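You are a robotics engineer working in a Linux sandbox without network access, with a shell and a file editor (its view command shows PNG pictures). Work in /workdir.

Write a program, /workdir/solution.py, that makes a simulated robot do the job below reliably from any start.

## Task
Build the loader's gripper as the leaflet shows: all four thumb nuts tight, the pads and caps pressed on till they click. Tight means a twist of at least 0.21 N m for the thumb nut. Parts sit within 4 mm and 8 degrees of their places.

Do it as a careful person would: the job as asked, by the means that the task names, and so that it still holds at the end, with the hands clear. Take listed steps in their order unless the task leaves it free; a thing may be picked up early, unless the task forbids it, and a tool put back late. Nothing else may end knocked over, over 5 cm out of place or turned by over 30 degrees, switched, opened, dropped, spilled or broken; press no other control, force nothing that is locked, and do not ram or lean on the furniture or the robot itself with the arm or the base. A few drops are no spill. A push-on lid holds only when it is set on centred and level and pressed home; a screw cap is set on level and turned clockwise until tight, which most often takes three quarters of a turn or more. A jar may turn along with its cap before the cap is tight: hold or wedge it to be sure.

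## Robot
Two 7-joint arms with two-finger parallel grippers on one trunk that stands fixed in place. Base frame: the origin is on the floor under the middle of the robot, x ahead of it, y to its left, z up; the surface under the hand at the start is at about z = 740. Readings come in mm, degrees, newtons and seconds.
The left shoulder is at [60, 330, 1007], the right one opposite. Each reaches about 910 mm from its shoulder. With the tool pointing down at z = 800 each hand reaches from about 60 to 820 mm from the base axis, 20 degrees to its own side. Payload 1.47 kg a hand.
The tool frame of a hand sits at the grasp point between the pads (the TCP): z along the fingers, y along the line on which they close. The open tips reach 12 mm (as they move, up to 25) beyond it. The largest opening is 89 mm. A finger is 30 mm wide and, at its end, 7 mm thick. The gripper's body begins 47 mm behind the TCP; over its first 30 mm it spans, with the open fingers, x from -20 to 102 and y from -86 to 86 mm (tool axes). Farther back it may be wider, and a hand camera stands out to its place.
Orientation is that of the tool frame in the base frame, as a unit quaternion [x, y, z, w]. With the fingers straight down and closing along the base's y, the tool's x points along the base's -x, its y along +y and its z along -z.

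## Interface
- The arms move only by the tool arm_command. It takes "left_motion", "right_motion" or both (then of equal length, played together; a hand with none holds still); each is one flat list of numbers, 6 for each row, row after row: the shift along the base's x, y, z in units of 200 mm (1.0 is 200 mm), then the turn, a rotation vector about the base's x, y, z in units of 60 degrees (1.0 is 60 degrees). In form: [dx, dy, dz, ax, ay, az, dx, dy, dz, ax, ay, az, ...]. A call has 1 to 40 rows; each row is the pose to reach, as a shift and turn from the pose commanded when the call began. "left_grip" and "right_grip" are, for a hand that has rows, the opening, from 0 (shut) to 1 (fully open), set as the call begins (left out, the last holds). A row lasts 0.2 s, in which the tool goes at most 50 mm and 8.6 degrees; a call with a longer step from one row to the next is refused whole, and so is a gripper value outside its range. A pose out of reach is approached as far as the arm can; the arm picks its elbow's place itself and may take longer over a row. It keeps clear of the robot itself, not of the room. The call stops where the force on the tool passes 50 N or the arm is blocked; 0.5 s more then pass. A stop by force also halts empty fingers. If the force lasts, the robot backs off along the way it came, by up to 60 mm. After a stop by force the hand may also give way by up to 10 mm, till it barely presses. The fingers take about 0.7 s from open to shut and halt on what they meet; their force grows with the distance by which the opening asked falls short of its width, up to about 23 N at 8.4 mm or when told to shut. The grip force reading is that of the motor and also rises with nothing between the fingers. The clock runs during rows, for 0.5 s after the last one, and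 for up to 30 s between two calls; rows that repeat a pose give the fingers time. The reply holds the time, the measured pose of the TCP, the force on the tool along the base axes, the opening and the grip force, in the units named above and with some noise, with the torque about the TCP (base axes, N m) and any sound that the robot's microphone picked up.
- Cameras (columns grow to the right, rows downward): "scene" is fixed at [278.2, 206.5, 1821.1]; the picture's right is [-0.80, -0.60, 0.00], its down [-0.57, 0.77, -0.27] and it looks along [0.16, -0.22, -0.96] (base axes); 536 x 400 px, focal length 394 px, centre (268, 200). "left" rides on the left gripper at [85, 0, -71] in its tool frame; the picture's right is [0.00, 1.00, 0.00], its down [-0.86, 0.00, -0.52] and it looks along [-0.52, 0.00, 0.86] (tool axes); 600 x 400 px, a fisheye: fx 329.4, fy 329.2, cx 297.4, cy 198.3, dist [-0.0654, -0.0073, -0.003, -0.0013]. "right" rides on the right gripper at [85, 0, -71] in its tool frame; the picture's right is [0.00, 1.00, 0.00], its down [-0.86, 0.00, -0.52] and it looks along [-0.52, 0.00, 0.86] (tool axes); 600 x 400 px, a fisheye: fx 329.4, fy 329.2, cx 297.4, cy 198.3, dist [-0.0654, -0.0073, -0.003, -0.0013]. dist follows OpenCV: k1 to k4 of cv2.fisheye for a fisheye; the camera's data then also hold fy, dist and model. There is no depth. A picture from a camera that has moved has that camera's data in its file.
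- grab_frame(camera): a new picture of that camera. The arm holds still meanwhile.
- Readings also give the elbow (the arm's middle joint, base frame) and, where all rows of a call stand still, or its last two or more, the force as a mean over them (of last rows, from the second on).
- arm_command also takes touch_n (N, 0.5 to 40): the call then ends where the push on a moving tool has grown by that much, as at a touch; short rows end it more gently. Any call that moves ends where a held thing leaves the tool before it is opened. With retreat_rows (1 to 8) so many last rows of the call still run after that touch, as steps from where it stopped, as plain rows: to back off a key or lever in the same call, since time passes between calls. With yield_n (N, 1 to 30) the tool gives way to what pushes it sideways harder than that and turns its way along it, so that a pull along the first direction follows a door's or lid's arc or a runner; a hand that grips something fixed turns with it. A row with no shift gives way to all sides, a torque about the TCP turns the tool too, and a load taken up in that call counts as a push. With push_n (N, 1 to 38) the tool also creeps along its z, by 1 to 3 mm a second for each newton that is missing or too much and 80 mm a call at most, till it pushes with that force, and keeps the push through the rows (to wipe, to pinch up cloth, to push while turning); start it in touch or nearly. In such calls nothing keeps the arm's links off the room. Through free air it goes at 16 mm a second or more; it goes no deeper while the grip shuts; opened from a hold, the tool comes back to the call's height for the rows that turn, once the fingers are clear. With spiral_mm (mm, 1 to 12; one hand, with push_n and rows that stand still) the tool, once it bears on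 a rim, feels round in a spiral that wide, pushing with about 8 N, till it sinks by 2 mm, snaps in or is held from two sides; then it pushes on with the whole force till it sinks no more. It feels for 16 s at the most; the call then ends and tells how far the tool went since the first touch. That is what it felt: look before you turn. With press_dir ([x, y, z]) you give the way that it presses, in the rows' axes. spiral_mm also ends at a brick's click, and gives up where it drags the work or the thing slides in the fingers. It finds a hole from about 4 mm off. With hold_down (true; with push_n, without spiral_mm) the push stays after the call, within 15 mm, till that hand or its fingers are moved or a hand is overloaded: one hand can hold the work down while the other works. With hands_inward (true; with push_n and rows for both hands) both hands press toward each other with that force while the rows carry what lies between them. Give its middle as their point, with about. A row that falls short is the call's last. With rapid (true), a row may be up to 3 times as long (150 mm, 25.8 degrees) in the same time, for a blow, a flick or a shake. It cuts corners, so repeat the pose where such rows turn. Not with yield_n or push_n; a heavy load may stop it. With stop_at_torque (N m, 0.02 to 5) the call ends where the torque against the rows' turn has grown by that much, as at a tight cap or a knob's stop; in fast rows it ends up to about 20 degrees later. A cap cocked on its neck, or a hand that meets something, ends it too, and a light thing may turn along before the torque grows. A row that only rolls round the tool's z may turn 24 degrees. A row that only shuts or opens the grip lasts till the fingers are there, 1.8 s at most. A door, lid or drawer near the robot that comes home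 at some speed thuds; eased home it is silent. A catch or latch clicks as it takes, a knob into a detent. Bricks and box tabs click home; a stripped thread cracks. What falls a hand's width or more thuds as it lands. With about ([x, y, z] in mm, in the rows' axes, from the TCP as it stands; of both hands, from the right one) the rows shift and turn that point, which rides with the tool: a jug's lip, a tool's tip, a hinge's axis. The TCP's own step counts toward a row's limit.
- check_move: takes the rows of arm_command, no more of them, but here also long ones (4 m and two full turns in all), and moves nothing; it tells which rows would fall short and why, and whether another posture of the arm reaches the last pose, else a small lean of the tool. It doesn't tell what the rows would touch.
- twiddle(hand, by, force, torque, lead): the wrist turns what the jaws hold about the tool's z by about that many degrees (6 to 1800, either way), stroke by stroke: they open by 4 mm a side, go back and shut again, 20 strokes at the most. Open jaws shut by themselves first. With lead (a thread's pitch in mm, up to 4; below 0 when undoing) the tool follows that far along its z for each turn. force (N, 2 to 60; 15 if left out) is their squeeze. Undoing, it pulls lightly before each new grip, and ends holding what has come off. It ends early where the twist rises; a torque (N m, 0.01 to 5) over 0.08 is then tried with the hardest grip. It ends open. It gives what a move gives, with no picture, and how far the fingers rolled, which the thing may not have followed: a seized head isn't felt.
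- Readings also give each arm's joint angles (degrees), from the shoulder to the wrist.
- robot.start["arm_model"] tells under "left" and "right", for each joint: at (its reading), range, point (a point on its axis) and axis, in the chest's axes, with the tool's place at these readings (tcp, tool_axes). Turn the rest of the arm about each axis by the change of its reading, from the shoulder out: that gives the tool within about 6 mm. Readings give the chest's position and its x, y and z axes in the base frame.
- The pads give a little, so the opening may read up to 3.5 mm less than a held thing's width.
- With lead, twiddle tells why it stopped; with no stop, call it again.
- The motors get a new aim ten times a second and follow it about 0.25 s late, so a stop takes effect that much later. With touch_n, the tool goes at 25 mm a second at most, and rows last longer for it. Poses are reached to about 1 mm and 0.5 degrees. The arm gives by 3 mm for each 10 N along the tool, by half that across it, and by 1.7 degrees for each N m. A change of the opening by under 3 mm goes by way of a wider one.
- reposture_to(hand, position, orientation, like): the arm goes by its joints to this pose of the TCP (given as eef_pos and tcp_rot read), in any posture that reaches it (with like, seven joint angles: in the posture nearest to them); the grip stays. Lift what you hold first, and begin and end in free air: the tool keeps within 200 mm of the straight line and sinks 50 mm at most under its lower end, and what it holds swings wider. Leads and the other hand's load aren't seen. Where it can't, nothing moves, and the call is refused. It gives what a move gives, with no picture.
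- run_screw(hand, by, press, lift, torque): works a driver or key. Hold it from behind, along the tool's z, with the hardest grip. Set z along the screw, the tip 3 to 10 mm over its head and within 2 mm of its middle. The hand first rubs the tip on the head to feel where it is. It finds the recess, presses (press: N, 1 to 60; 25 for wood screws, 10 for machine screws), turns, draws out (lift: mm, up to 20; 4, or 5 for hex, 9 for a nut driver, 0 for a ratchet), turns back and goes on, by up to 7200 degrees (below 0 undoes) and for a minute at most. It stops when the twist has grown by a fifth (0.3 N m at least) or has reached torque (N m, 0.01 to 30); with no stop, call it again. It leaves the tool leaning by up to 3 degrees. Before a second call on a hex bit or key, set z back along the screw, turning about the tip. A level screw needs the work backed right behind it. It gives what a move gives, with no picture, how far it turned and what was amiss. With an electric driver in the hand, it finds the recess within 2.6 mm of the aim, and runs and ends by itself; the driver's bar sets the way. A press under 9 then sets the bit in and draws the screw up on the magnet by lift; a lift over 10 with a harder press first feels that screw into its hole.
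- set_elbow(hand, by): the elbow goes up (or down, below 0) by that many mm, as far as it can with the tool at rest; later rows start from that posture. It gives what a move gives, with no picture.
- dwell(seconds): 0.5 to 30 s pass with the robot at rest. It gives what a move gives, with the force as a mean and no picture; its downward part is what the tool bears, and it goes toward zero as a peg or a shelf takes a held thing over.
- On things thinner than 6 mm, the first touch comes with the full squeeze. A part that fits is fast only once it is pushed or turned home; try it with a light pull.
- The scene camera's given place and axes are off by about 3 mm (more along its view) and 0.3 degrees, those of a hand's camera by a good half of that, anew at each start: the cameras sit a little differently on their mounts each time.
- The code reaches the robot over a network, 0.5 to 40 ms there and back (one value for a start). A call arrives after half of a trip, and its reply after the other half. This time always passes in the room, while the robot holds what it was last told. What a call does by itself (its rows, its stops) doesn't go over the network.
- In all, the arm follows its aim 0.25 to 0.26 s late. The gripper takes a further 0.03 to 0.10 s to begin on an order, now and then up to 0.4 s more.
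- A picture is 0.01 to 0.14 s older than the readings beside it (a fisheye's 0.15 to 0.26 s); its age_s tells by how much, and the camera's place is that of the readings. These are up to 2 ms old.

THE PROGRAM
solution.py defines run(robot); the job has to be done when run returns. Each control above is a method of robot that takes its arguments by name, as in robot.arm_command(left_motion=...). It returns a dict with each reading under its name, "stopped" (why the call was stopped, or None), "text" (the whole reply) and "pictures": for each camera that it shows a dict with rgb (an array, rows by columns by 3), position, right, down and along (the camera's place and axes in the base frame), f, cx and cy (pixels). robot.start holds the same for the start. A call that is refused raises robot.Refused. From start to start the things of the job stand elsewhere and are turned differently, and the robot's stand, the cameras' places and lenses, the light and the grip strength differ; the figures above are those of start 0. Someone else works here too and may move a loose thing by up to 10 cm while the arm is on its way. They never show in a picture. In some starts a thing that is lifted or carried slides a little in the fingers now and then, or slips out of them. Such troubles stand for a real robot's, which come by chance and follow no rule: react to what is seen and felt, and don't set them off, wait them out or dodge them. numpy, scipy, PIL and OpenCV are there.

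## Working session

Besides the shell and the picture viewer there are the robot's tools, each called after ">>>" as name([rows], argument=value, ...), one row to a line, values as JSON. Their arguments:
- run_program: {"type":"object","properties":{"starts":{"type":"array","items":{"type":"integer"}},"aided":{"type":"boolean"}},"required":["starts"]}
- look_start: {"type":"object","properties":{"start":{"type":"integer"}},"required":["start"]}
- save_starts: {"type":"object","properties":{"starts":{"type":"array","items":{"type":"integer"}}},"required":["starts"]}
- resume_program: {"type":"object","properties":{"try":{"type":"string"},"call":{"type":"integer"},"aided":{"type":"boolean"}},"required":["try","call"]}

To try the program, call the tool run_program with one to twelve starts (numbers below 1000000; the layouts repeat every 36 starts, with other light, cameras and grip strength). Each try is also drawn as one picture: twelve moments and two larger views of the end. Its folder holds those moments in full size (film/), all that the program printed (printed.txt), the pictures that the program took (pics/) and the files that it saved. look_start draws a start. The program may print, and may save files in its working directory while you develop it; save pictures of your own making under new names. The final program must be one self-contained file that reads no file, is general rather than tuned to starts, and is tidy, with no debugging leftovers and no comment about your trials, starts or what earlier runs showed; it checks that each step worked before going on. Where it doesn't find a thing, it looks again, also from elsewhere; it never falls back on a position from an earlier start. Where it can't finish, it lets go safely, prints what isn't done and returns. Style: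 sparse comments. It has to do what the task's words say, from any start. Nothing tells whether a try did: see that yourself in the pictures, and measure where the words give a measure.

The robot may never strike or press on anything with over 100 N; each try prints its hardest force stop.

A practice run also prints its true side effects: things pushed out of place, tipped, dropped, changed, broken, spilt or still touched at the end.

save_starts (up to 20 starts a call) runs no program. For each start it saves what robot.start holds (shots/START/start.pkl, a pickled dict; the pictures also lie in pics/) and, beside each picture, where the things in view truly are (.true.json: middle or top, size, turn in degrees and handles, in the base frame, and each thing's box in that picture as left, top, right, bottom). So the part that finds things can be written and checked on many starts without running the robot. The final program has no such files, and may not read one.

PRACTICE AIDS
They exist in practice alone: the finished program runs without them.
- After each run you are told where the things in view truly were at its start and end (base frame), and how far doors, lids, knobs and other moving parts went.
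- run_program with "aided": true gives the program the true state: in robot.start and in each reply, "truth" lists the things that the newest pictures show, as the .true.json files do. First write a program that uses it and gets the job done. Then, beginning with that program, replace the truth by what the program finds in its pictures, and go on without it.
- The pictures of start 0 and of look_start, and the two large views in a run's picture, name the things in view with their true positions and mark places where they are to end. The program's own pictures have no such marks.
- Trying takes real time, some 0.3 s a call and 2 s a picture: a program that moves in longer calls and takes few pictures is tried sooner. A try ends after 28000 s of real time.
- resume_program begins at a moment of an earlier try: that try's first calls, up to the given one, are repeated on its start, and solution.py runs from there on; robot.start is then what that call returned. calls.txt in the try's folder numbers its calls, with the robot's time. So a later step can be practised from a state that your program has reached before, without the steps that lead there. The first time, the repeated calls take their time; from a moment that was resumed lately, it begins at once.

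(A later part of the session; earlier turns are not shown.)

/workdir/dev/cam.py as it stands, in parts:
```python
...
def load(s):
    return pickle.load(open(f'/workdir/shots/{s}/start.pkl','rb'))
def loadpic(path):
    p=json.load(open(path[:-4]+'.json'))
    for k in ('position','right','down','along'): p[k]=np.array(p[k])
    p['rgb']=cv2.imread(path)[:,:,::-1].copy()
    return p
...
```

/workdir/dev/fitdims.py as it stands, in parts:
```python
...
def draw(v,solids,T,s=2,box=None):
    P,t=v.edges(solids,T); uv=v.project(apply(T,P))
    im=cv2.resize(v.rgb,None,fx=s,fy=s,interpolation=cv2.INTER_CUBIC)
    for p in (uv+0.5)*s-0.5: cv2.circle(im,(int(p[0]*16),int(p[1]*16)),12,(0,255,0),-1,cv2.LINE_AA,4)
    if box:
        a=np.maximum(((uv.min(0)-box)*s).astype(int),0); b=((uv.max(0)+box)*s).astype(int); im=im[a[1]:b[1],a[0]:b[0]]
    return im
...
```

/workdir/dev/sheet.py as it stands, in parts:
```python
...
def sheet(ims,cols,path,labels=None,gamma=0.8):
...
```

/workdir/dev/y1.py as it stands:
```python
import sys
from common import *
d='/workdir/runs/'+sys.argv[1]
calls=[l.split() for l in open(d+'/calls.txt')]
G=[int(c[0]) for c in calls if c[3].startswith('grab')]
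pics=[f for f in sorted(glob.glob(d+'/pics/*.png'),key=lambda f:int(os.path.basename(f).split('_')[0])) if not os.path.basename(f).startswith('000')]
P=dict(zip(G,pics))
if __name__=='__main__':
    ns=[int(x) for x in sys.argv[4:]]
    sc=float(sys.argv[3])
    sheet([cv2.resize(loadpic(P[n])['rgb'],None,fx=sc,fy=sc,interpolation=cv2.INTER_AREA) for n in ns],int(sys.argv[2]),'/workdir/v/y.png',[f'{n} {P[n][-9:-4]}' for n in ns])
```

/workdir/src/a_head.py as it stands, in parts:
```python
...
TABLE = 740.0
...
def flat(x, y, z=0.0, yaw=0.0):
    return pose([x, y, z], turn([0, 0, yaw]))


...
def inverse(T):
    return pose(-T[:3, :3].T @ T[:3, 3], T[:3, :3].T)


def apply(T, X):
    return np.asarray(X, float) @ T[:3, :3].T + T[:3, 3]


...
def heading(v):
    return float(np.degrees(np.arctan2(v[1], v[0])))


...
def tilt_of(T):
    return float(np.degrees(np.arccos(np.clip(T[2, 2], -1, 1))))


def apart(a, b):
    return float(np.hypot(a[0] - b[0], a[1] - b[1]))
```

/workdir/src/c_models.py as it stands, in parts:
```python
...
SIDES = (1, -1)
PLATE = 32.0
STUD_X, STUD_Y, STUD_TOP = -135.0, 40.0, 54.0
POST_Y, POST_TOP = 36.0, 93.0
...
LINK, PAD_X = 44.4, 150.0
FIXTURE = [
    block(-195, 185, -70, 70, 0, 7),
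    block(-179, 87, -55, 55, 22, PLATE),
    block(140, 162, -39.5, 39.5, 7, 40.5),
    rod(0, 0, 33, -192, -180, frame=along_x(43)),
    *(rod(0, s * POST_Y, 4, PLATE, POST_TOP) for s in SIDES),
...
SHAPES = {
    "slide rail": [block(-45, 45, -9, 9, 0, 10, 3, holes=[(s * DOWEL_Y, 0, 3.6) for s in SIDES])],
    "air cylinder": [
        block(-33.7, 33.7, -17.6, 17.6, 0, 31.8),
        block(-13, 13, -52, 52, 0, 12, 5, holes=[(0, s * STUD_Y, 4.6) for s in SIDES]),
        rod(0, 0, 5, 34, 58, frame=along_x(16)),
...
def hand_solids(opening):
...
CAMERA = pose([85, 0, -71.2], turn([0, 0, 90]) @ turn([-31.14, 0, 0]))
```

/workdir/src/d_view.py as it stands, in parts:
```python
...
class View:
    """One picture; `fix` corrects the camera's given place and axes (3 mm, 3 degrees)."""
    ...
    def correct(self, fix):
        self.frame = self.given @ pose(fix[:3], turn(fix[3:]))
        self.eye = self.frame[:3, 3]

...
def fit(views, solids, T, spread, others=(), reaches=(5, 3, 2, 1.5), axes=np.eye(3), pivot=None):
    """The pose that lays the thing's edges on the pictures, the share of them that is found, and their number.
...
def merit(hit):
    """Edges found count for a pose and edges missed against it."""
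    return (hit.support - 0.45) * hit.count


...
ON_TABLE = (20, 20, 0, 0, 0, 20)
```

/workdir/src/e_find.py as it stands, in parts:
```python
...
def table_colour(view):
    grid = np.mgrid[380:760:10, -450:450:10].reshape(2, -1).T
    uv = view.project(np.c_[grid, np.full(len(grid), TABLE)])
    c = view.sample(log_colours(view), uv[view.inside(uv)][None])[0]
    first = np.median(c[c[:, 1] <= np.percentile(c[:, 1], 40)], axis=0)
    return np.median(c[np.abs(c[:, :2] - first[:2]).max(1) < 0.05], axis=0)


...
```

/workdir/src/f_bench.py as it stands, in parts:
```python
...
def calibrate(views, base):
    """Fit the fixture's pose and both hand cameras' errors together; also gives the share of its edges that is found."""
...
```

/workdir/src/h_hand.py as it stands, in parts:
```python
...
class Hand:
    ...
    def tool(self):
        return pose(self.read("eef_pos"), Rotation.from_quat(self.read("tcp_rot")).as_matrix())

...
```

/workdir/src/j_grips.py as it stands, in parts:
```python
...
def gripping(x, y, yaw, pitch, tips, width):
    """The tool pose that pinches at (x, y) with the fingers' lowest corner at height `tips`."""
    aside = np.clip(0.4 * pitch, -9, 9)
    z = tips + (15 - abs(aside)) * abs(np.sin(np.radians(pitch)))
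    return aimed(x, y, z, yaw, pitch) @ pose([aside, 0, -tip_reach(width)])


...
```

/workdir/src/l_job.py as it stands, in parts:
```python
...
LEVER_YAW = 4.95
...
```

View /workdir/v/y.png

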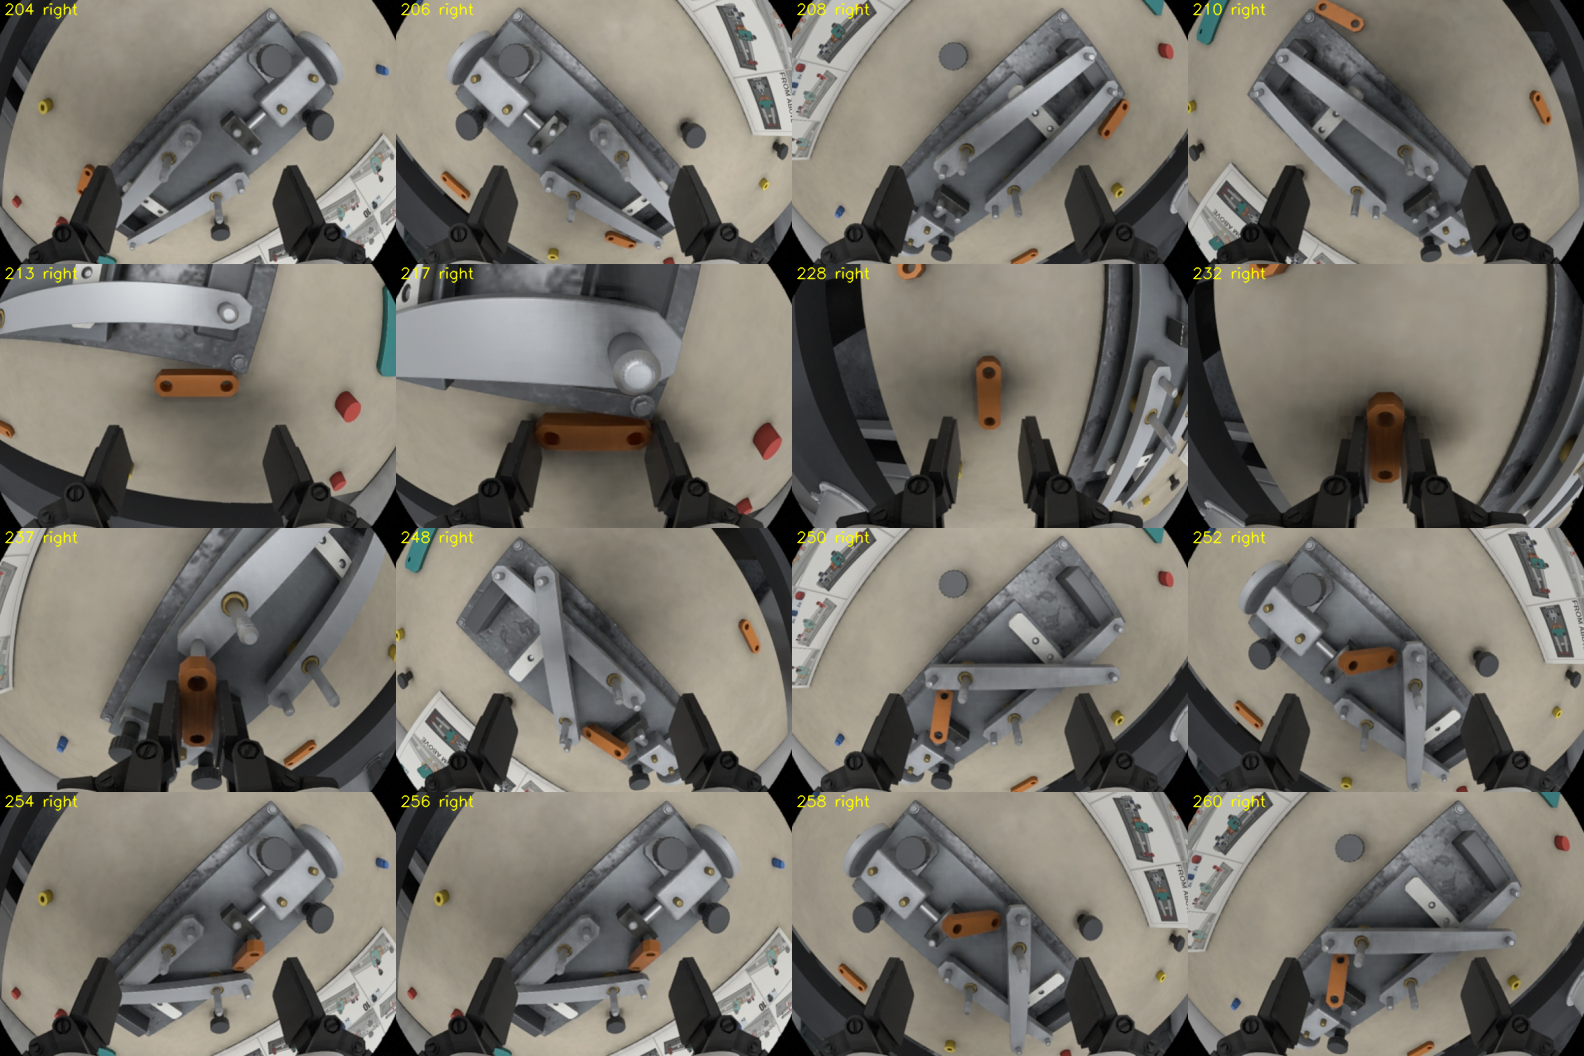

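```bash
cd /workdir/dev; cat > y2.py <<'E'
import sys
sys.argv=['x','032_start11244']
from y1 import *
def V(n,w=88.5):
    f=P[n]; name=f[:-4].split('_')[-1]; v=View(loadpic(f),np.zeros(6)); v.name=name; v.tool=v.given@inverse(CAMERA); v.covers=[(hand_solids(w),v.tool)]
    v.table=table_colour(View(loadpic(d+f'/pics/000_{name}.png'),np.zeros(6))); return v
base=pickle.load(open('layouts/12.pkl','rb'))['base']
first=[V(n) for n in G[:8]]
base,fix,sup=calibrate(first,base)
pickle.dump((base,fix),open('y2.pkl','wb'))
print(base[:3,3],heading(base[:,0]),fix,sup)
ims=[]
for n in (208,228,232,237):
    v=V(n); v.correct(fix[v.name]); print(n,np.round(v.tool[:3,3],1),heading(v.tool[:,0]),180-tilt_of(v.tool), np.round((inverse(base)@v.tool)[:3,3],1))
    ims.append(cv2.resize(v.rgb,None,fx=1.3,fy=1.3,interpolation=cv2.INTER_CUBIC))
sheet(ims,2,'/workdir/v/y.png')
E
OMP_NUM_THREADS=1 python3 y2.py; cat ../src/c_models.py; cat ../src/h_hand.py
```

```text
[524.57848703 -74.83276324 740.        ] -89.96069250831607 {'left': array([-0.26051491, -1.14108108,  0.92074922,  0.13840816,  0.17790826,
       -0.0293234 ]), 'right': array([-1.76025401e-01,  2.80245087e-01,  3.40060757e+00, -2.39707471e-03,
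       -4.48342343e-02,  9.80500025e-02])} 0.6856698989868164
208 [ 562.9 -109.9  904.9] -44.93856708691972 9.954169689548735 [ 35.1  38.3 164.9]
228 [364.3 -75.7 824.9] 88.50429948120792 0.20950138151499687 [   0.8 -160.2   84.9]
232 [363.9 -78.2 767.3] 89.47210803695332 0.19158316834497668 [   3.3 -160.7   27.3]
237 [550.4 -23.9 839.4] -56.489122065057835 0.07619302186722621 [-50.9  25.8  99.4]


# ---------------------------------------------------------------- the kit (mm, each in its own frame, foot at z = 0)

SIDES = (1, -1)
PLATE = 32.0
STUD_X, STUD_Y, STUD_TOP = -135.0, 40.0, 54.0
POST_Y, POST_TOP = 36.0, 93.0
DOWEL_X, DOWEL_Y, DOWEL_TOP = 74.0, 12.0, 39.0
LINK, PAD_X = 44.4, 150.0

FIXTURE = [
    block(-195, 185, -70, 70, 0, 7),
    block(-179, 87, -55, 55, 22, PLATE),
    block(140, 162, -39.5, 39.5, 7, 40.5),
    rod(0, 0, 33, -192, -180, frame=along_x(43)),
    *(rod(0, s * POST_Y, 4, PLATE, POST_TOP) for s in SIDES),
    *(rod(STUD_X, s * STUD_Y, 4, PLATE, STUD_TOP) for s in SIDES),
    *(rod(DOWEL_X, s * DOWEL_Y, 2.8, PLATE, DOWEL_TOP) for s in SIDES),
    *(rod(x, s * 60.5, 5, 7, 11) for x in (-185.5, 175.5) for s in SIDES),
]

# each part's first solid is the body that the fingers take
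SHAPES = {
    "slide rail": [block(-45, 45, -9, 9, 0, 10, 3, holes=[(s * DOWEL_Y, 0, 3.6) for s in SIDES])],
    "air cylinder": [
        block(-33.7, 33.7, -17.6, 17.6, 0, 31.8),
        block(-13, 13, -52, 52, 0, 12, 5, holes=[(0, s * STUD_Y, 4.6) for s in SIDES]),
        rod(0, 0, 5, 34, 58, frame=along_x(16)),
        block(58, 75.6, -21.8, 21.8, 6, 22.3),
        *(rod(s * 22, 0, 3.9, 32, 41.2) for s in SIDES),
        *(rod(67, s * 13, 4, 22, 37.5) for s in SIDES),
    ],
    "thumb nut": [rod(0, 0, 14, 22.8, 35.4), rod(0, 0, 7.5, 0, 22.8, socket=4.3)],
    "flanged bush": [rod(0, 0, 10.55, 0, 10.1), rod(0, 0, 6.8, 10.1, 22, 4.6)],
    "finger lever": [
        Solid([(-43, -6), (-37, -12), (20, -12), (156.5, -8.8), (162, -3.3), (162, 3.3), (156.5, 8.8),
               (20, 12), (-37, 12), (-43, 6)], 0, 12, [(0, 0, 7.6)]),
        rod(-32, 0, 4, 12, 29.4),
        rod(PAD_X, 0, 4, 12, 23.5),
    ],
    "toggle link": [block(-31.1, 31.1, -9, 9, 0, 12, 5, holes=[(s * LINK / 2, 0, 4.6) for s in SIDES])],
    "spacer sleeve": [rod(0, 0, 9.45, 0, 18, 4.9)],
    "cover plate": [block(-28, 28, -52, 52, 0, 10, 8, holes=[(14, s * POST_Y, 4.6) for s in SIDES])],
    "port cap": [rod(0, 0, 7.85, 0, 16.7, socket=4.3), rod(0, 0, 6.5, 16.7, 25.1)],
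    "jaw pad": [rod(0, 0, 11.45, 0, 22, socket=4.3)],
}

# period: the turn that maps it onto itself (0: round); reversible: either face may be up;
# steady: the tilt from which it still settles upright; width: between the jaws;
# tips: the fingers' height above its foot; grips: (x, y, yaw)
Kind = namedtuple("Kind", "count period reversible steady width tips grips")
ROUND = [(0, 0, yaw) for yaw in range(0, 360, 15)]
KIT = {
    "cover plate": Kind(1, 360, True, 60, 56, 1.8, [(0, y, yaw) for y in (0, -20, 20) for yaw in (90, 270)]),
    "jaw pad": Kind(2, 0, False, 30, 24, 5, ROUND),
    "port cap": Kind(2, 0, False, 20, 16, 4, ROUND),
    "toggle link": Kind(2, 180, True, 35, 18, 1.8, [(x, 0, yaw) for x in (0, -10, 10) for yaw in (0, 180)]),
    "spacer sleeve": Kind(2, 0, True, 30, 20, 3, ROUND),
    "flanged bush": Kind(2, 0, False, 35, 22, 1.8, ROUND),
    "finger lever": Kind(2, 360, False, 50, 23.5, 1.8, [(x, 0, yaw) for x in (45, 30, 65, 85) for yaw in (0, 180)]),
    "air cylinder": Kind(1, 360, False, 40, 36, 14, [(x, 0, yaw) for x in (10, -5) for yaw in (0, 180)]),
    "slide rail": Kind(1, 180, True, 50, 18, 1.8, [(x, 0, yaw) for x in (0, -20, 20) for yaw in (0, 180)]),
    "thumb nut": Kind(4, 0, False, 8, 28, 23, ROUND),
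}

LEAFLET = [Solid([(0, 0), (200, 0), (152, 253)], -215, 215, frame=pose([0, 0, 0], turn([90, 0, 0])))]
LEFT_WALL, RIGHT_WALL = -560.0, 572.0
WALLS = [block(-900, LEFT_WALL, -900, 900, -100, 900), block(RIGHT_WALL, 900, -900, 900, -100, 900)]
TABLE_TOP = block(-565, 545, -260, 460, -900, 900)


def tip_reach(opening):
    return float(np.sqrt(55.0 ** 2 - ((opening - 18) / 2) ** 2)) - 29.7


def hand_solids(opening):
    tip, half = tip_reach(opening), opening / 2
    knuckle = 54 + 0.38 * opening
    solids = [block(-22, 33, -53, 53, -77, -47), block(-40, 40, -52, 52, -200, -77), block(-58, -40, -20, 20, -120, -79),
              block(-15, 15, -knuckle, knuckle, -75, tip - 62)]
    for depth0, depth1, wide, thick in ((0, 16, 15, 7.5), (16, 37, 15, 13), (37, 50, 17, 24), (50, 75, 19, 37)):
        for y0, y1 in ((half, half + thick), (-half - thick, -half)):
            solids.append(block(-wide, wide, y0, y1, tip - depth1, tip - depth0))
    return solids


CAMERA_BODY = block(20, 104, -22, 22, -130, -56)
CAMERA = pose([85, 0, -71.2], turn([0, 0, 90]) @ turn([-31.14, 0, 0]))


# ---------------------------------------------------------------- arms

LIMB = 44.0


class Hand:
    def __init__(self, robot, readings, name):
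        self.robot, self.readings, self.name = robot, readings, name
        self.side = 1 if name == "left" else -1
        model, chest = robot.start["arm_model"][name], np.array(robot.start["chest position"])
        self.at, self.limits = np.array(model["at"]), np.array(model["range"])
        self.points, self.axes = np.array(model["point"]) + chest, unit(np.array(model["axis"]))
        self.rest = pose(np.array(model["tcp"]) + chest, self.tool()[:3, :3])
        self.shoulder = self.points[0]
        self.span = np.linalg.norm(np.diff(self.points[[1, 3, 5]], axis=0), axis=1).sum()
        wrist = apply(inverse(self.rest), self.points[5])
        self.wrist_back, self.wrist_aside = -wrist[2], np.hypot(*wrist[:2])
        self.home, self.fix = aimed(300, 330 * self.side, 1060, 180), np.zeros(6)
        self.table = table_colour(View(robot.start["pictures"][name], self.fix))
        self.load = self.hold = self.width = None
        self.snapped = False
        self.aim, self.parked = self.tool(), False

    def read(self, what):
        return self.readings[f"{self.name}_{what}"]

    def tool(self):
        return pose(self.read("eef_pos"), Rotation.from_quat(self.read("tcp_rot")).as_matrix())

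    def opening(self):
        return float(self.read("gripper_width"))

    def angles(self):
        return np.array(self.read("joint angles"), float)

    def thing(self):
        return hand_solids(self.opening()) + [CAMERA_BODY], self.tool()

    def skin(self):
        points = hand_skin(round(self.opening()))
        return np.vstack([points, apply(self.hold, skin(self.load.solids))]) if self.load else points

    def forward(self, q):
        R, t, points, axes = np.eye(3), np.zeros(3), [], []
        for point, axis, angle in zip(self.points, self.axes, q - self.at):
            points.append(R @ point + t)
            axes.append(R @ axis)
            Q = turn(axis * angle)
            t, R = t + R @ (point - Q @ point), R @ Q
        return pose(t, R) @ self.rest, np.array(points), np.array(axes)

    def outward(self, p):
        return unit((p[:3] - self.shoulder) * [1, 1, 0])

    def slack(self, T):
        """How much longer the arm is than this pose needs."""
        z = T[:3, 2]
        neck = T[:3, 3] - self.wrist_back * z
        out = self.outward(neck)
        return self.span - np.linalg.norm(neck - self.wrist_aside * unit(out - (out @ z) * z) - self.shoulder)

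    def limbs(self, q):
        """Centres of balls of radius LIMB round elbow, forearm and wrist, which stand out to the arm's own side."""
        _, points, axes = self.forward(q)
        elbow, wrist = points[3] + 85 * self.side * axes[3], points[5] + 60 * self.side * axes[5]
        return np.array([elbow, (elbow + wrist) / 2, wrist, points[5]])

    def refine(self, T, q):
        """The posture near q, with the same third joint, that gives this pose; or None."""
        q, free = np.array(q, float), [0, 1, 3, 4, 5, 6]
        for _ in range(40):
            M, points, axes = self.forward(q)
            error = np.r_[T[:3, 3] - M[:3, 3], 300 * cv2.Rodrigues(T[:3, :3] @ M[:3, :3].T)[0].ravel()]
            if np.linalg.norm(error) < 0.1:
                return q
            J = np.hstack([np.cross(axes, M[:3, 3] - points), 300 * axes]).T[:, free]
            q[free] += np.clip(np.degrees(np.linalg.solve(J.T @ J + 25 * np.eye(6), J.T @ error)), -20, 20)
        return None

    def joints(self, T, tuck=0.0, margin=3.0):
        """The posture that gives this pose with the elbow straight up, or tucked in by an angle; or None."""
        if self.slack(T) < -3:
            return None
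        swing = -self.side * heading(T[:3, 3] - self.shoulder)
        q = self.refine(T, [swing - tuck, 15, tuck, 100, 0, 55, wrap(swing + self.side * heading(-T[:3, 0]) - 180)])
        if q is not None:
            q[6] = wrap(q[6])
            if self.within(q, margin):
                return q
        return None

    def within(self, q, margin):
        return ((q > self.limits[:, 0] + margin) & (q < self.limits[:, 1] - margin)).all()

    def follow(self, way, q):
        """The postures along a chain of poses; none if the wrist would pass its dead point or a joint its limit."""
        qs = []
        for T in way:
            q = self.refine(T, q)
            if q is None or abs(q[5]) < 8 or not self.within(q, 0):
                return []
            qs.append(q)
        return qs

    def between(self, a, b, step=3.0):
        return np.linspace(a, b, int(np.abs(b - a).max() / step) + 2)

    def leaned(self, T, slack=4.0, pivot=None):
        """T, with the tool leaning outward no more than the arm's reach demands."""
        pivot = T[:3, 3] if pivot is None else pivot
        axis = np.cross(self.outward(T[:3, 3]), UP)
        for angle in np.arange(0, 50, 0.5):
            M = moved(T, np.r_[0, 0, 0, axis * angle], pivot)
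            if self.slack(M) >= slack:
                break
        return M

    def call(self, control, aim, /, **arguments):
        """`aim` is the pose that the call commands; moves scatter about it, so later ones start from it."""
        try:
            reply = getattr(self.robot, control)(**arguments)
        except self.robot.Refused as refusal:
            raise Refusal(f"{control} was refused: {refusal}") from None
        self.readings.update(reply)
        if aim is None or reply["stopped"] or np.linalg.norm(aim[:3, 3] - self.read("eef_pos")) > 8:
            self.resync()
        else:
            self.aim = aim
        log_call(self, control, arguments, reply)  #DEV
        self.snapped |= "snap" in str(reply.get("heard"))
        if self.load and self.opening() < self.width - 5:
            part, self.load = self.load, None
            raise Dropped(f"the {part.kind} slipped out")
        return reply

    def resync(self):
        now = self.tool()
        self.aim = now if angle_between(self.aim, now) > 0.7 else pose(now[:3, 3], self.aim[:3, :3])

    def rows(self, rows, opening=None, **options):
        rows = np.array(rows, float)
        if opening is not None:
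            options[f"{self.name}_grip"] = float(np.clip(opening / 89, 0, 1))
        options[f"{self.name}_motion"] = (rows / [200, 200, 200, 60, 60, 60]).ravel().tolist()
        aim = None if "push_n" in options else moved(self.aim, rows[-1], self.aim[:3, 3])
        return self.call("arm_command", aim, **options)

    def by(self, shift, spin=(0, 0, 0), step=30.0, **options):
        """A straight move from the commanded pose; it ends early at a stop."""
        whole = np.r_[shift, spin].astype(float)
        n = int(np.ceil(max(np.linalg.norm(shift) / step, np.linalg.norm(spin) / 8, 1)))
        for done in range(0, n, 40):
            reply = self.rows(np.outer(np.arange(1, min(n - done, 40) + 1) / n, whole), **options)
            if reply["stopped"]:
                break
        return reply

    def line(self, T, **options):
        return self.by(*np.split(offset(self.aim, T), 2), **options)

    def grip(self, opening):
        return self.rows(np.zeros((1, 6)), opening)

    def swing(self, q):
        T = self.forward(q)[0]
        try:
            self.unhindered(self.call("reposture_to", T, hand=self.name, position=T[:3, 3].tolist(),
                                      orientation=Rotation.from_matrix(T[:3, :3]).as_quat().tolist(), like=q.tolist()))
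        except Refusal:
            note('REFUSED', self.angles(), q)  #DEV
            self.glide([self.aim] + [self.forward(step)[0] for step in self.between(self.angles(), q)[1:]])

    def glide(self, way):
        """Follow a chain of close poses at an easy pace."""
        steps = [max(np.linalg.norm(B[:3, 3] - A[:3, 3]) / 28, angle_between(A, B) / 7) for A, B in zip(way, way[1:])]
        along = np.r_[0, np.cumsum(np.add(steps, 1e-6))]
        marks = np.interp(np.linspace(0, along[-1], int(along[-1]) + 2)[1:], along, np.arange(len(way)))
        way = [moved(way[i], offset(way[i], way[i + 1]) * (mark - i), way[i][:3, 3])
               for mark, i in zip(marks, np.minimum(marks.astype(int), len(way) - 2))]
        for done in range(0, len(way), 22):
            self.unhindered(self.rows([offset(self.aim, T) for T in way[done:done + 22]]))

    def unhindered(self, reply):
        if reply["stopped"]:
            raise Trouble(f"the {self.name} arm was stopped on its way")

    def view_of(self, picture):
        view = View(picture, self.fix)
        view.name, view.table, view.tool = self.name, self.table, view.given @ inverse(CAMERA)
        view.covers = [(hand_solids(self.opening()), view.tool)]
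        return view

    def look(self):
        time.sleep(0.5)
        reply = self.robot.grab_frame(camera=self.name)
        view = self.view_of(reply["pictures"][self.name])
        log_view(view, reply)  #DEV
        return view


@lru_cache(None)
def hand_skin(opening):
    return skin(hand_solids(opening) + [CAMERA_BODY])
```

View /workdir/v/y.png

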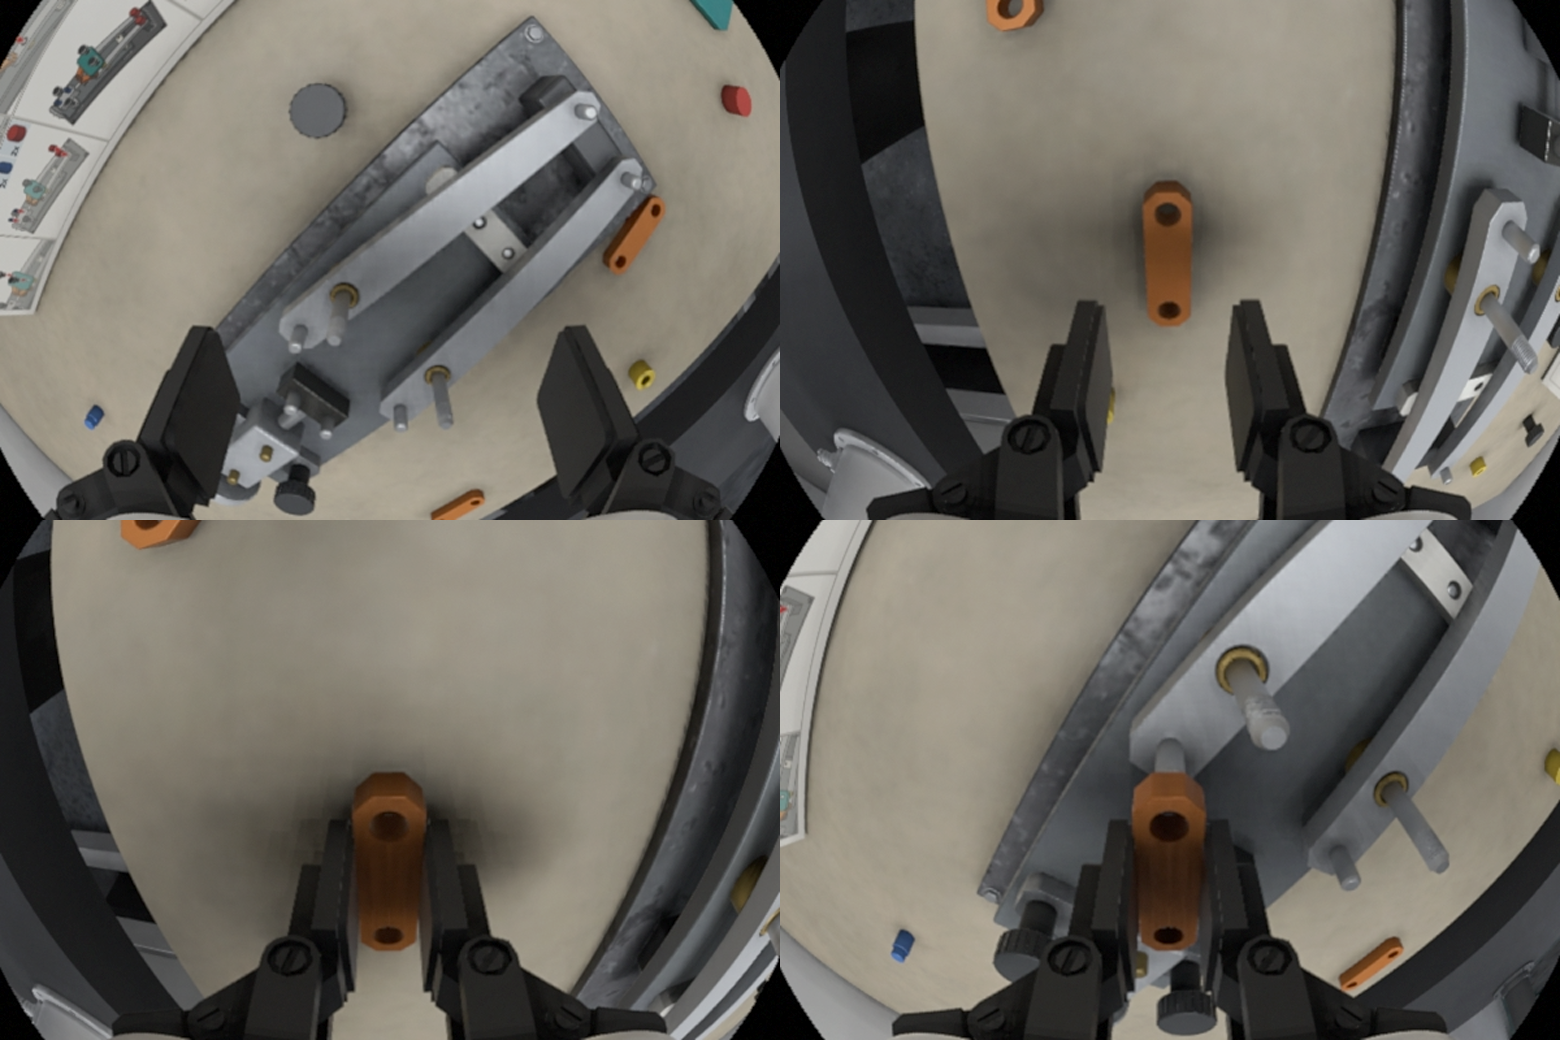

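```bash
cd /workdir/dev; cat > y3.py <<'E'
import sys
sys.argv=['x','032_start11244']
from y1 import *
base,fix=pickle.load(open('y2.pkl','rb'))
def V(n,w=88.5):
    f=P[n]; name=f[:-4].split('_')[-1]; v=View(loadpic(f),fix[name]); v.name=name; v.tool=v.given@inverse(CAMERA); v.covers=[(hand_solids(w),v.tool)]
    v.table=table_colour(View(loadpic(d+f'/pics/000_{name}.png'),np.zeros(6))); return v
def show_(name,T): M=inverse(base)@T; print(name,np.round(M[:3,3],2),round(heading(M[:,0]),2),round(tilt_of(M),1))
if __name__=='__main__':
  vs=[V(n) for n in (204,206,208,210)]
  F=[(FIXTURE,base)]
  h=fit(vs,FIXTURE,base,ON_TABLE,(),(3,2,1.5)); show_('base',h.T); print(h.support)
  cyl=fit(vs,SHAPES['air cylinder'],base@flat(STUD_X,0,PLATE),(1,1,0.5,0,0,2),F); show_('cyl',cyl.T); print(cyl.support)
  L={}
  for s in SIDES:
    h=max((fit(vs,SHAPES['finger lever'],base@flat(0,s*POST_Y,42,-s*LEVER_YAW+a),(.7,.7,.5,0,0,2),F+[(SHAPES['air cylinder'],cyl.T)],(4,2,1.5)) for a in range(-4,5,2)),key=merit); show_('lever',h.T); print(h.support); L[s]=h.T
  a=apply(inverse(base)@cyl.T,[67,13,22]); b=apply(inverse(base)@L[1],[-32,0,12]); print('pins',a,b,apart(a,b),heading(b-a))
  th=F+[(SHAPES['air cylinder'],cyl.T)]+[(SHAPES['finger lever'],L[s]) for s in SIDES]
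  v=V(232,17); T0=v.tool@inverse(gripping(0,0,0,0,1.8,18)); 
  T0=flat(*v.tool[:2,3],TABLE,heading(v.tool[:,0]))
  h=fit([v],SHAPES['toggle link'],T0,(1.5,1.5,0,0,0,2),()); hold=inverse(v.tool)@h.T; print('hold',hold[:3,3],h.support); show_('link table',h.T)
  v2=V(237,17); T=v2.tool@hold; show_('link',T); print([apply(inverse(base)@T,[s*LINK/2,0,0]) for s in SIDES])
  for n in (162,164,166,168,170): 
    if n in P: print(n)
  ims=[draw(v,[(SHAPES['toggle link'],h.T)],2)[200:800,300:900],draw(v2,[(SHAPES['toggle link'],T)]+th,2)[200:800,300:900],draw(vs[0],th,3)[100:700,900:1500]]
  sheet(ims,3,'/workdir/v/y.png')
E
OMP_NUM_THREADS=1 python3 y3.py; grep -h -A12 "pins" ../runs/030*/log.txt ../runs/029*/log.txt 2>/dev/null | grep -E "^pins|SEAT toggle" | awk '{print $1,$2,$3,$4}' | paste -sd' ' | cut -c1-2500
```

```text
base [ 0.53 -0.13  0.  ] -0.0 0.0
0.5068579316139221
cyl [-134.98   -0.57   30.97] 0.23 0.0
0.625356912612915
lever [ 1.91 35.79 41.7 ] -5.01 0.0
0.8416353464126587
lever [  1.08 -35.03  41.82] 5.11 0.0
0.8516560792922974
pins [-68.02921079  12.69317541  52.97136145] [-29.9643892   38.58717478  53.69714826] 46.03726584185258 34.22591204433258
hold [ 0.75583309  0.11022547 27.28168106] 0.24507386982440948
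link table [   2.63 -160.53    0.  ] 179.34 0.0
link [-50.22  26.12  72.12] 33.38 0.1
[array([-31.68515789,  38.33879435,  72.16955348]), array([-68.76057781,  13.91002836,  72.07665485])]
166
170
pins 43.44   pins 43.92   pins 43.92   pins 44.37   pins 44.69   pins 44.25   pins 45.33   pins 45.05   pins 44.04   pins 44.92   pins 45.01   pins 44.92   pins 45.18   pins 45.12   pins 43.62   pins 44.53   pins 44.36   pins 44.33   pins 44.19   pins 44.76   pins 44.26   pins 44.48   pins 43.31   pins 43.91   pins 43.91   pins 43.89   pins 44.99   pins 44.15   pins 45.54   pins 45.13   pins 43.0   pins 42.84   pins 43.74   pins 44.46   pins 44.89   pins 43.35   pins 44.81   pins 44.06   pins 43.94   pins 43.94   pins 44.58   pins 43.86   pins 44.37   pins 43.74  
```

View /workdir/v/y.png

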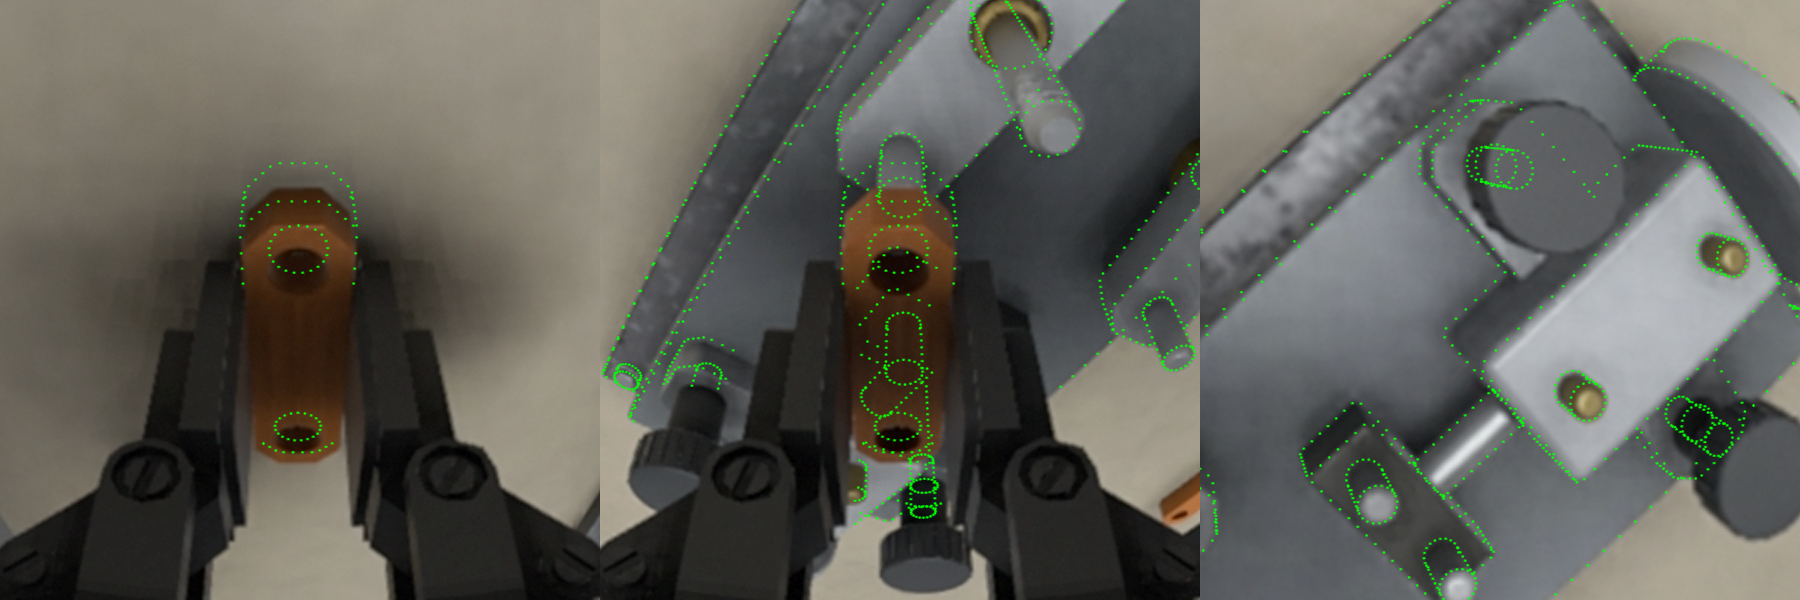

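```bash
cd /workdir/dev; cat ../src/d_view.py | sed -n '60,176p'; cat > y4.py <<'E'
from y3 import *
S=SHAPES['toggle link']
v1=V(228,34); v2=V(232,17)
for v,reach in ((v1,(10,6,3,2,1.5)),(v1,(4,2,1.5)),(v2,None)):
  for dy in (-6,-3,0,3,6):
    T0=flat(364.3,-75.7+dy,TABLE,88.5)
    h=fit([v],S,T0,(5,5,0,0,0,5),(),reach) if reach else fit([v],S,T0,(1.5,1.5,0,0,0,2),())
    print(reach,dy,np.round(h.T[:3,3],2),round(heading(h.T[:,0]),1),round(h.support,2),h.count,round(merit(h)))
E
OMP_NUM_THREADS=1 python3 y4.py
```

```text
        uv = uv.astype(np.float32)
        return cv2.remap(image, uv[..., 0], uv[..., 1], cv2.INTER_LINEAR, borderMode=cv2.BORDER_REPLICATE)

    def hidden(self, X, things, grow):
        out = np.zeros(len(X), bool)
        for solids, T in things:
            back = inverse(T)
            local, eye = apply(back, X), apply(back, self.eye)
            for solid in solids:
                out |= solid.crossing(local, eye, grow) < 1
        return out

    def trace(self, things):
        """For each pixel: the point that it shows, and on which of the things (-1: on the table's plane)."""
        h, w = self.rgb.shape[:2]
        ends = self.on_plane(np.dstack(np.meshgrid(np.arange(w), np.arange(h))), TABLE)
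        share, which = np.ones((h, w)), np.full((h, w), -1)
        for i, (solids, T) in enumerate(things):
            for solid in solids:
                uv = self.project(apply(T, solid.points @ solid.frame[:3, :3].T + solid.frame[:3, 3]))
                a, b = (np.clip(c, 0, [w, h]).astype(int) for c in (uv.min(0) - 25, uv.max(0) + 25))
                box = np.s_[a[1]:b[1], a[0]:b[0]]
                t = solid.crossing(apply(inverse(T), self.eye), apply(inverse(T), ends[box]))
                which[box][t < share[box]] = i
                share[box] = np.minimum(share[box], t)
        return self.eye + share[..., None] * (ends - self.eye), which

    def edges(self, solids, T, others=()):
        """Points and tangents, in the thing's frame, of its edges that this picture shows."""
        eye = apply(inverse(T), self.eye)
        points, tangents = (np.vstack(a) for a in zip(*(s.edges(eye) for s in solids)))
        X = apply(T, points)
        ok = self.inside(self.project(X)) & ~self.hidden(X, [(solids, T)], -0.3)
        ok[ok] = ~(self.hidden(X[ok], others, -0.3) | self.hidden(X[ok], self.covers, 1.0))
        return points[ok], tangents[ok]

    def across(self, X, tangents):
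        uv = self.project(X)
        t = unit(self.project(X + 0.1 * tangents) - uv)
        return uv, t, np.stack([-t[..., 1], t[..., 0]], -1)

    def search(self, X, tangents, reach):
        """The nearest clear step in the picture across each edge point, and how clear it is."""
        uv, t, n = self.across(X, tangents)
        s = np.arange(-reach - 1.5, reach + 1.51, 0.5)
        line = uv[:, None] + s[None, :, None] * n[:, None]
        profile = sum(self.sample(self.tone, line + k * t[:, None]) for k in (-1.2, 0, 1.2)) / 3
        step = np.linalg.norm(profile[:, 3:] - profile[:, :-3], axis=2) / 1.5
        s = (s[3:] + s[:-3]) / 2
        peak = (step[:, 1:-1] >= step[:, :-2]) & (step[:, 1:-1] >= step[:, 2:])
        merit = peak * np.sqrt(step[:, 1:-1]) * np.exp(-0.5 * (s[1:-1] / (0.7 * reach)) ** 2)
        i, rows = merit.argmax(1) + 1, np.arange(len(uv))
        a, b, c = step[rows, i - 1], step[rows, i], step[rows, i + 1]
        offset = s[i] + 0.25 * np.clip((c - a) / np.maximum(2 * b - a - c, 1e-6), -2, 2)
        return uv + offset[:, None] * n, n, np.clip((b - 0.08) / 0.35, 0, 1) * (merit.max(1) > 0)


def solve(residuals, weights, x, prior, scale, start=None):
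    """Robust Gauss-Newton; `prior` is each parameter's spread about `start`."""
    start = np.zeros(len(x)) if start is None else start
    r = residuals(x)
    J = np.stack([(residuals(x + 1e-3 * e) - r) / 1e-3 for e in np.eye(len(x))], 1)
    step = np.zeros(len(x))
    for _ in range(5):
        w = weights / (1 + ((r + J @ step) / scale) ** 2) ** 1.5
        H = J.T @ (J * w[:, None]) + np.diag(prior ** -2.0)
        step = -np.linalg.solve(H, J.T @ (w * r) + (x - start) / prior ** 2)
    return x + step, r + J @ step, H


def moved(T, x, pivot):
    """T shifted by x[:3] and turned by x[3:] about a point, all in the base frame."""
    R = turn(x[3:6])
    return pose(pivot + R @ (T[:3, 3] - pivot) + x[:3], R @ T[:3, :3])


Fit = namedtuple("Fit", "T support count")


def fit(views, solids, T, spread, others=(), reaches=(5, 3, 2, 1.5), axes=np.eye(3), pivot=None):
    """The pose that lays the thing's edges on the pictures, the share of them that is found, and their number.

    `spread` tells how far it may lie from T: three shifts along `axes` and three turns about them.
    """
    pivot = apply(T, middle(solids)) if pivot is None else pivot
    spread = np.array(spread, float)
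    free = spread > 0
    basis = np.kron(np.eye(2), axes)[:, free]
    x = np.zeros(free.sum())
    for reach in reaches:
        now, seen = moved(T, basis @ x, pivot), []
        for view in views:
            P, t = view.edges(solids, now, others)
            if len(P) > 3:
                seen.append((view, P, *view.search(apply(now, P), t @ now[:3, :3].T, reach)))
        if not seen:
            return Fit(T, 0.0, 0)

        def residuals(y):
            M = moved(T, basis @ y, pivot)
            return np.concatenate([((v.project(apply(M, P)) - q) * n).sum(1) for v, P, q, n, _ in seen])

        weights = np.concatenate([s[-1] for s in seen])
        x, r, _ = solve(residuals, weights, x, spread[free], reach / 3)
    return Fit(moved(T, basis @ x, pivot), float(np.sum(np.sqrt(weights) * (np.abs(r) < 0.9)) / max(len(r), 20)), len(r))


def merit(hit):
    """Edges found count for a pose and edges missed against it."""
    return (hit.support - 0.45) * hit.count


def best_fit(views, solids, starts, *settings, **more):
    return max((fit(views, solids, T, *settings, **more) for T in starts), key=lambda hit: hit.support)


ON_TABLE = (20, 20, 0, 0, 0, 20)
(10, 6, 3, 2, 1.5) -6 [364.37 -82.02 740.  ] 89.3 0.99 126 68
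(10, 6, 3, 2, 1.5) -3 [364.36 -82.02 740.  ] 89.3 0.99 126 68
(10, 6, 3, 2, 1.5) 0 [364.39 -77.69 740.  ] 89.5 0.5 126 7
(10, 6, 3, 2, 1.5) 3 [364.44 -73.56 740.  ] 89.2 0.43 126 -3
(10, 6, 3, 2, 1.5) 6 [364.51 -68.88 740.  ] 89.2 0.35 126 -13
(4, 2, 1.5) -6 [364.36 -82.02 740.  ] 89.3 0.99 126 68
(4, 2, 1.5) -3 [364.39 -77.73 740.  ] 89.4 0.51 126 8
(4, 2, 1.5) 0 [364.39 -77.7  740.  ] 89.4 0.51 126 8
(4, 2, 1.5) 3 [364.44 -73.63 740.  ] 89.2 0.4 126 -6
(4, 2, 1.5) 6 [364.51 -68.88 740.  ] 89.2 0.35 126 -13
None -6 [363.95 -81.95 740.  ] 89.1 0.82 96 36
None -3 [363.79 -79.03 740.  ] 88.6 0.21 97 -23
None 0 [364.08 -75.79 740.  ] 89.3 0.28 98 -17
None 3 [363.91 -72.79 740.  ] 88.6 0.24 101 -21
None 6 [364.07 -69.46 740.  ] 89.0 0.22 102 -24
```

```bash
cd /workdir/dev; awk '{printf "%s:%d:%s ", $1,$2,substr($4,1,3); if (NR%20==0) print ""}' ../runs/032_start11244/calls.txt | sed -n '37,42p' | sed 's/:arm/a/g; s/:rep/r/g; s/:gra/G/g; s/:twi/T/g'; OMP_NUM_THREADS=1 python3 y1.py 032_start11244 4 0.66 628 632 641 645 651 663 670 683 685 694 707 711 718 $(awk '$1>718 && $4~/grab/{print $1}' ../runs/032_start11244/calls.txt | sed -n '1p;6p;7p'); cat > y5.py <<'E'
from y3 import *
for n in G:
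    if 625<n<800:
        v=V(n); print(n,v.name[0],np.round(v.tool[:3,3]).astype(int).tolist(),round(180-tilt_of(v.tool)),end=' | ')
E
OMP_NUM_THREADS=1 python3 y5.py
```

```text
721:1824a 722:1826a 723:1826a 724:1827a 725:1830a 726:1831a 727:1832a 728:1833a 729:1834a 730:1836r 731:1837G 732:1840r 733:1841G 734:1843r 735:1844G 736:1847r 737:1847G 738:1850r 739:1851G 740:1860a 
741:1862r 742:1863G 743:1864a 744:1866a 745:1867a 746:1869a 747:1869a 748:1870a 749:1873a 750:1874a 751:1875a 752:1876a 753:1877a 754:1879r 755:1880G 756:1883r 757:1884G 758:1886r 759:1887G 760:1890r 
761:1890G 762:1893r 763:1894G 764:1902a 765:1905r 766:1905G 767:1906a 768:1908a 769:1909a 770:1911a 771:1912a 772:1912a 773:1916a 774:1917a 775:1918a 776:1919a 777:1920a 778:1922r 779:1922G 780:1926r 
781:1926G 782:1929r 783:1929G 784:1933r 785:1933G 786:1936r 787:1937G 788:1945a 789:1948r 790:1948G 791:1949a 792:1952a 793:1953a 794:1955a 795:1955a 796:1956a 797:1960a 798:1961a 799:1962a 800:1962a 
801:1963a 802:1965r 803:1966G 804:1969r 805:1970G 806:1972r 807:1973G 808:1976r 809:1977G 810:1980r 811:1980G 812:1989a 813:1992r 814:1992G 815:1993a 816:1996a 817:1997a 818:1998a 819:1999a 820:2000a 
821:2003a 822:2004a 823:2005a 824:2006a 825:2007a 826:2009r 827:2010G 828:2013r 829:2014G 830:2016r 831:2017G 832:2020r 833:2021G 834:2024r 835:2024G 836:2033a 837:2035r 838:2036G 839:2037a 840:2039a 
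628 r [765, -312, 849] 0 | 632 r [766, -312, 791] 0 | 641 r [664, -355, 846] 0 | 645 r [665, -356, 787] 0 | 651 r [663, -355, 910] 0 | 653 r [663, -355, 909] 0 | 655 r [485, -31, 905] 10 | 657 r [563, -31, 905] 10 | 659 r [563, -110, 905] 10 | 661 r [485, -109, 905] 10 | 663 r [687, -361, 833] 0 | 665 r [687, -361, 833] 0 | 667 r [687, -361, 834] 0 | 670 r [691, -353, 824] 0 | 683 r [664, -435, 909] 0 | 685 r [664, -436, 910] 0 | 687 r [668, -440, 834] 0 | 689 r [667, -440, 833] 0 | 691 r [668, -441, 834] 0 | 694 r [676, -440, 825] 0 | 707 r [664, -435, 910] 0 | 709 r [664, -435, 910] 0 | 711 r [668, -433, 834] 0 | 713 r [668, -433, 833] 0 | 715 r [668, -433, 833] 0 | 718 r [676, -433, 824] 0 | 731 r [664, -435, 910] 0 | 733 r [664, -435, 910] 0 | 735 r [667, -436, 834] 0 | 737 r [667, -435, 833] 0 | 739 r [667, -436, 833] 0 | 742 r [675, -435, 825] 0 | 755 r [664, -435, 910] 0 | 757 r [664, -435, 910] 0 | 759 r [666, -436, 834] 0 | 761 r [667, -436, 833] 0 | 763 r [667, -436, 833] 0 | 766 r [675, -437, 824] 0 | 779 r [664, -435, 910] 0 | 781 r [664, -435, 910] 0 | 783 r [667, -436, 833] 0 | 785 r [668, -436, 833] 0 | 787 r [668, -436, 834] 0 | 790 r [676, -436, 824] 0 | 
```

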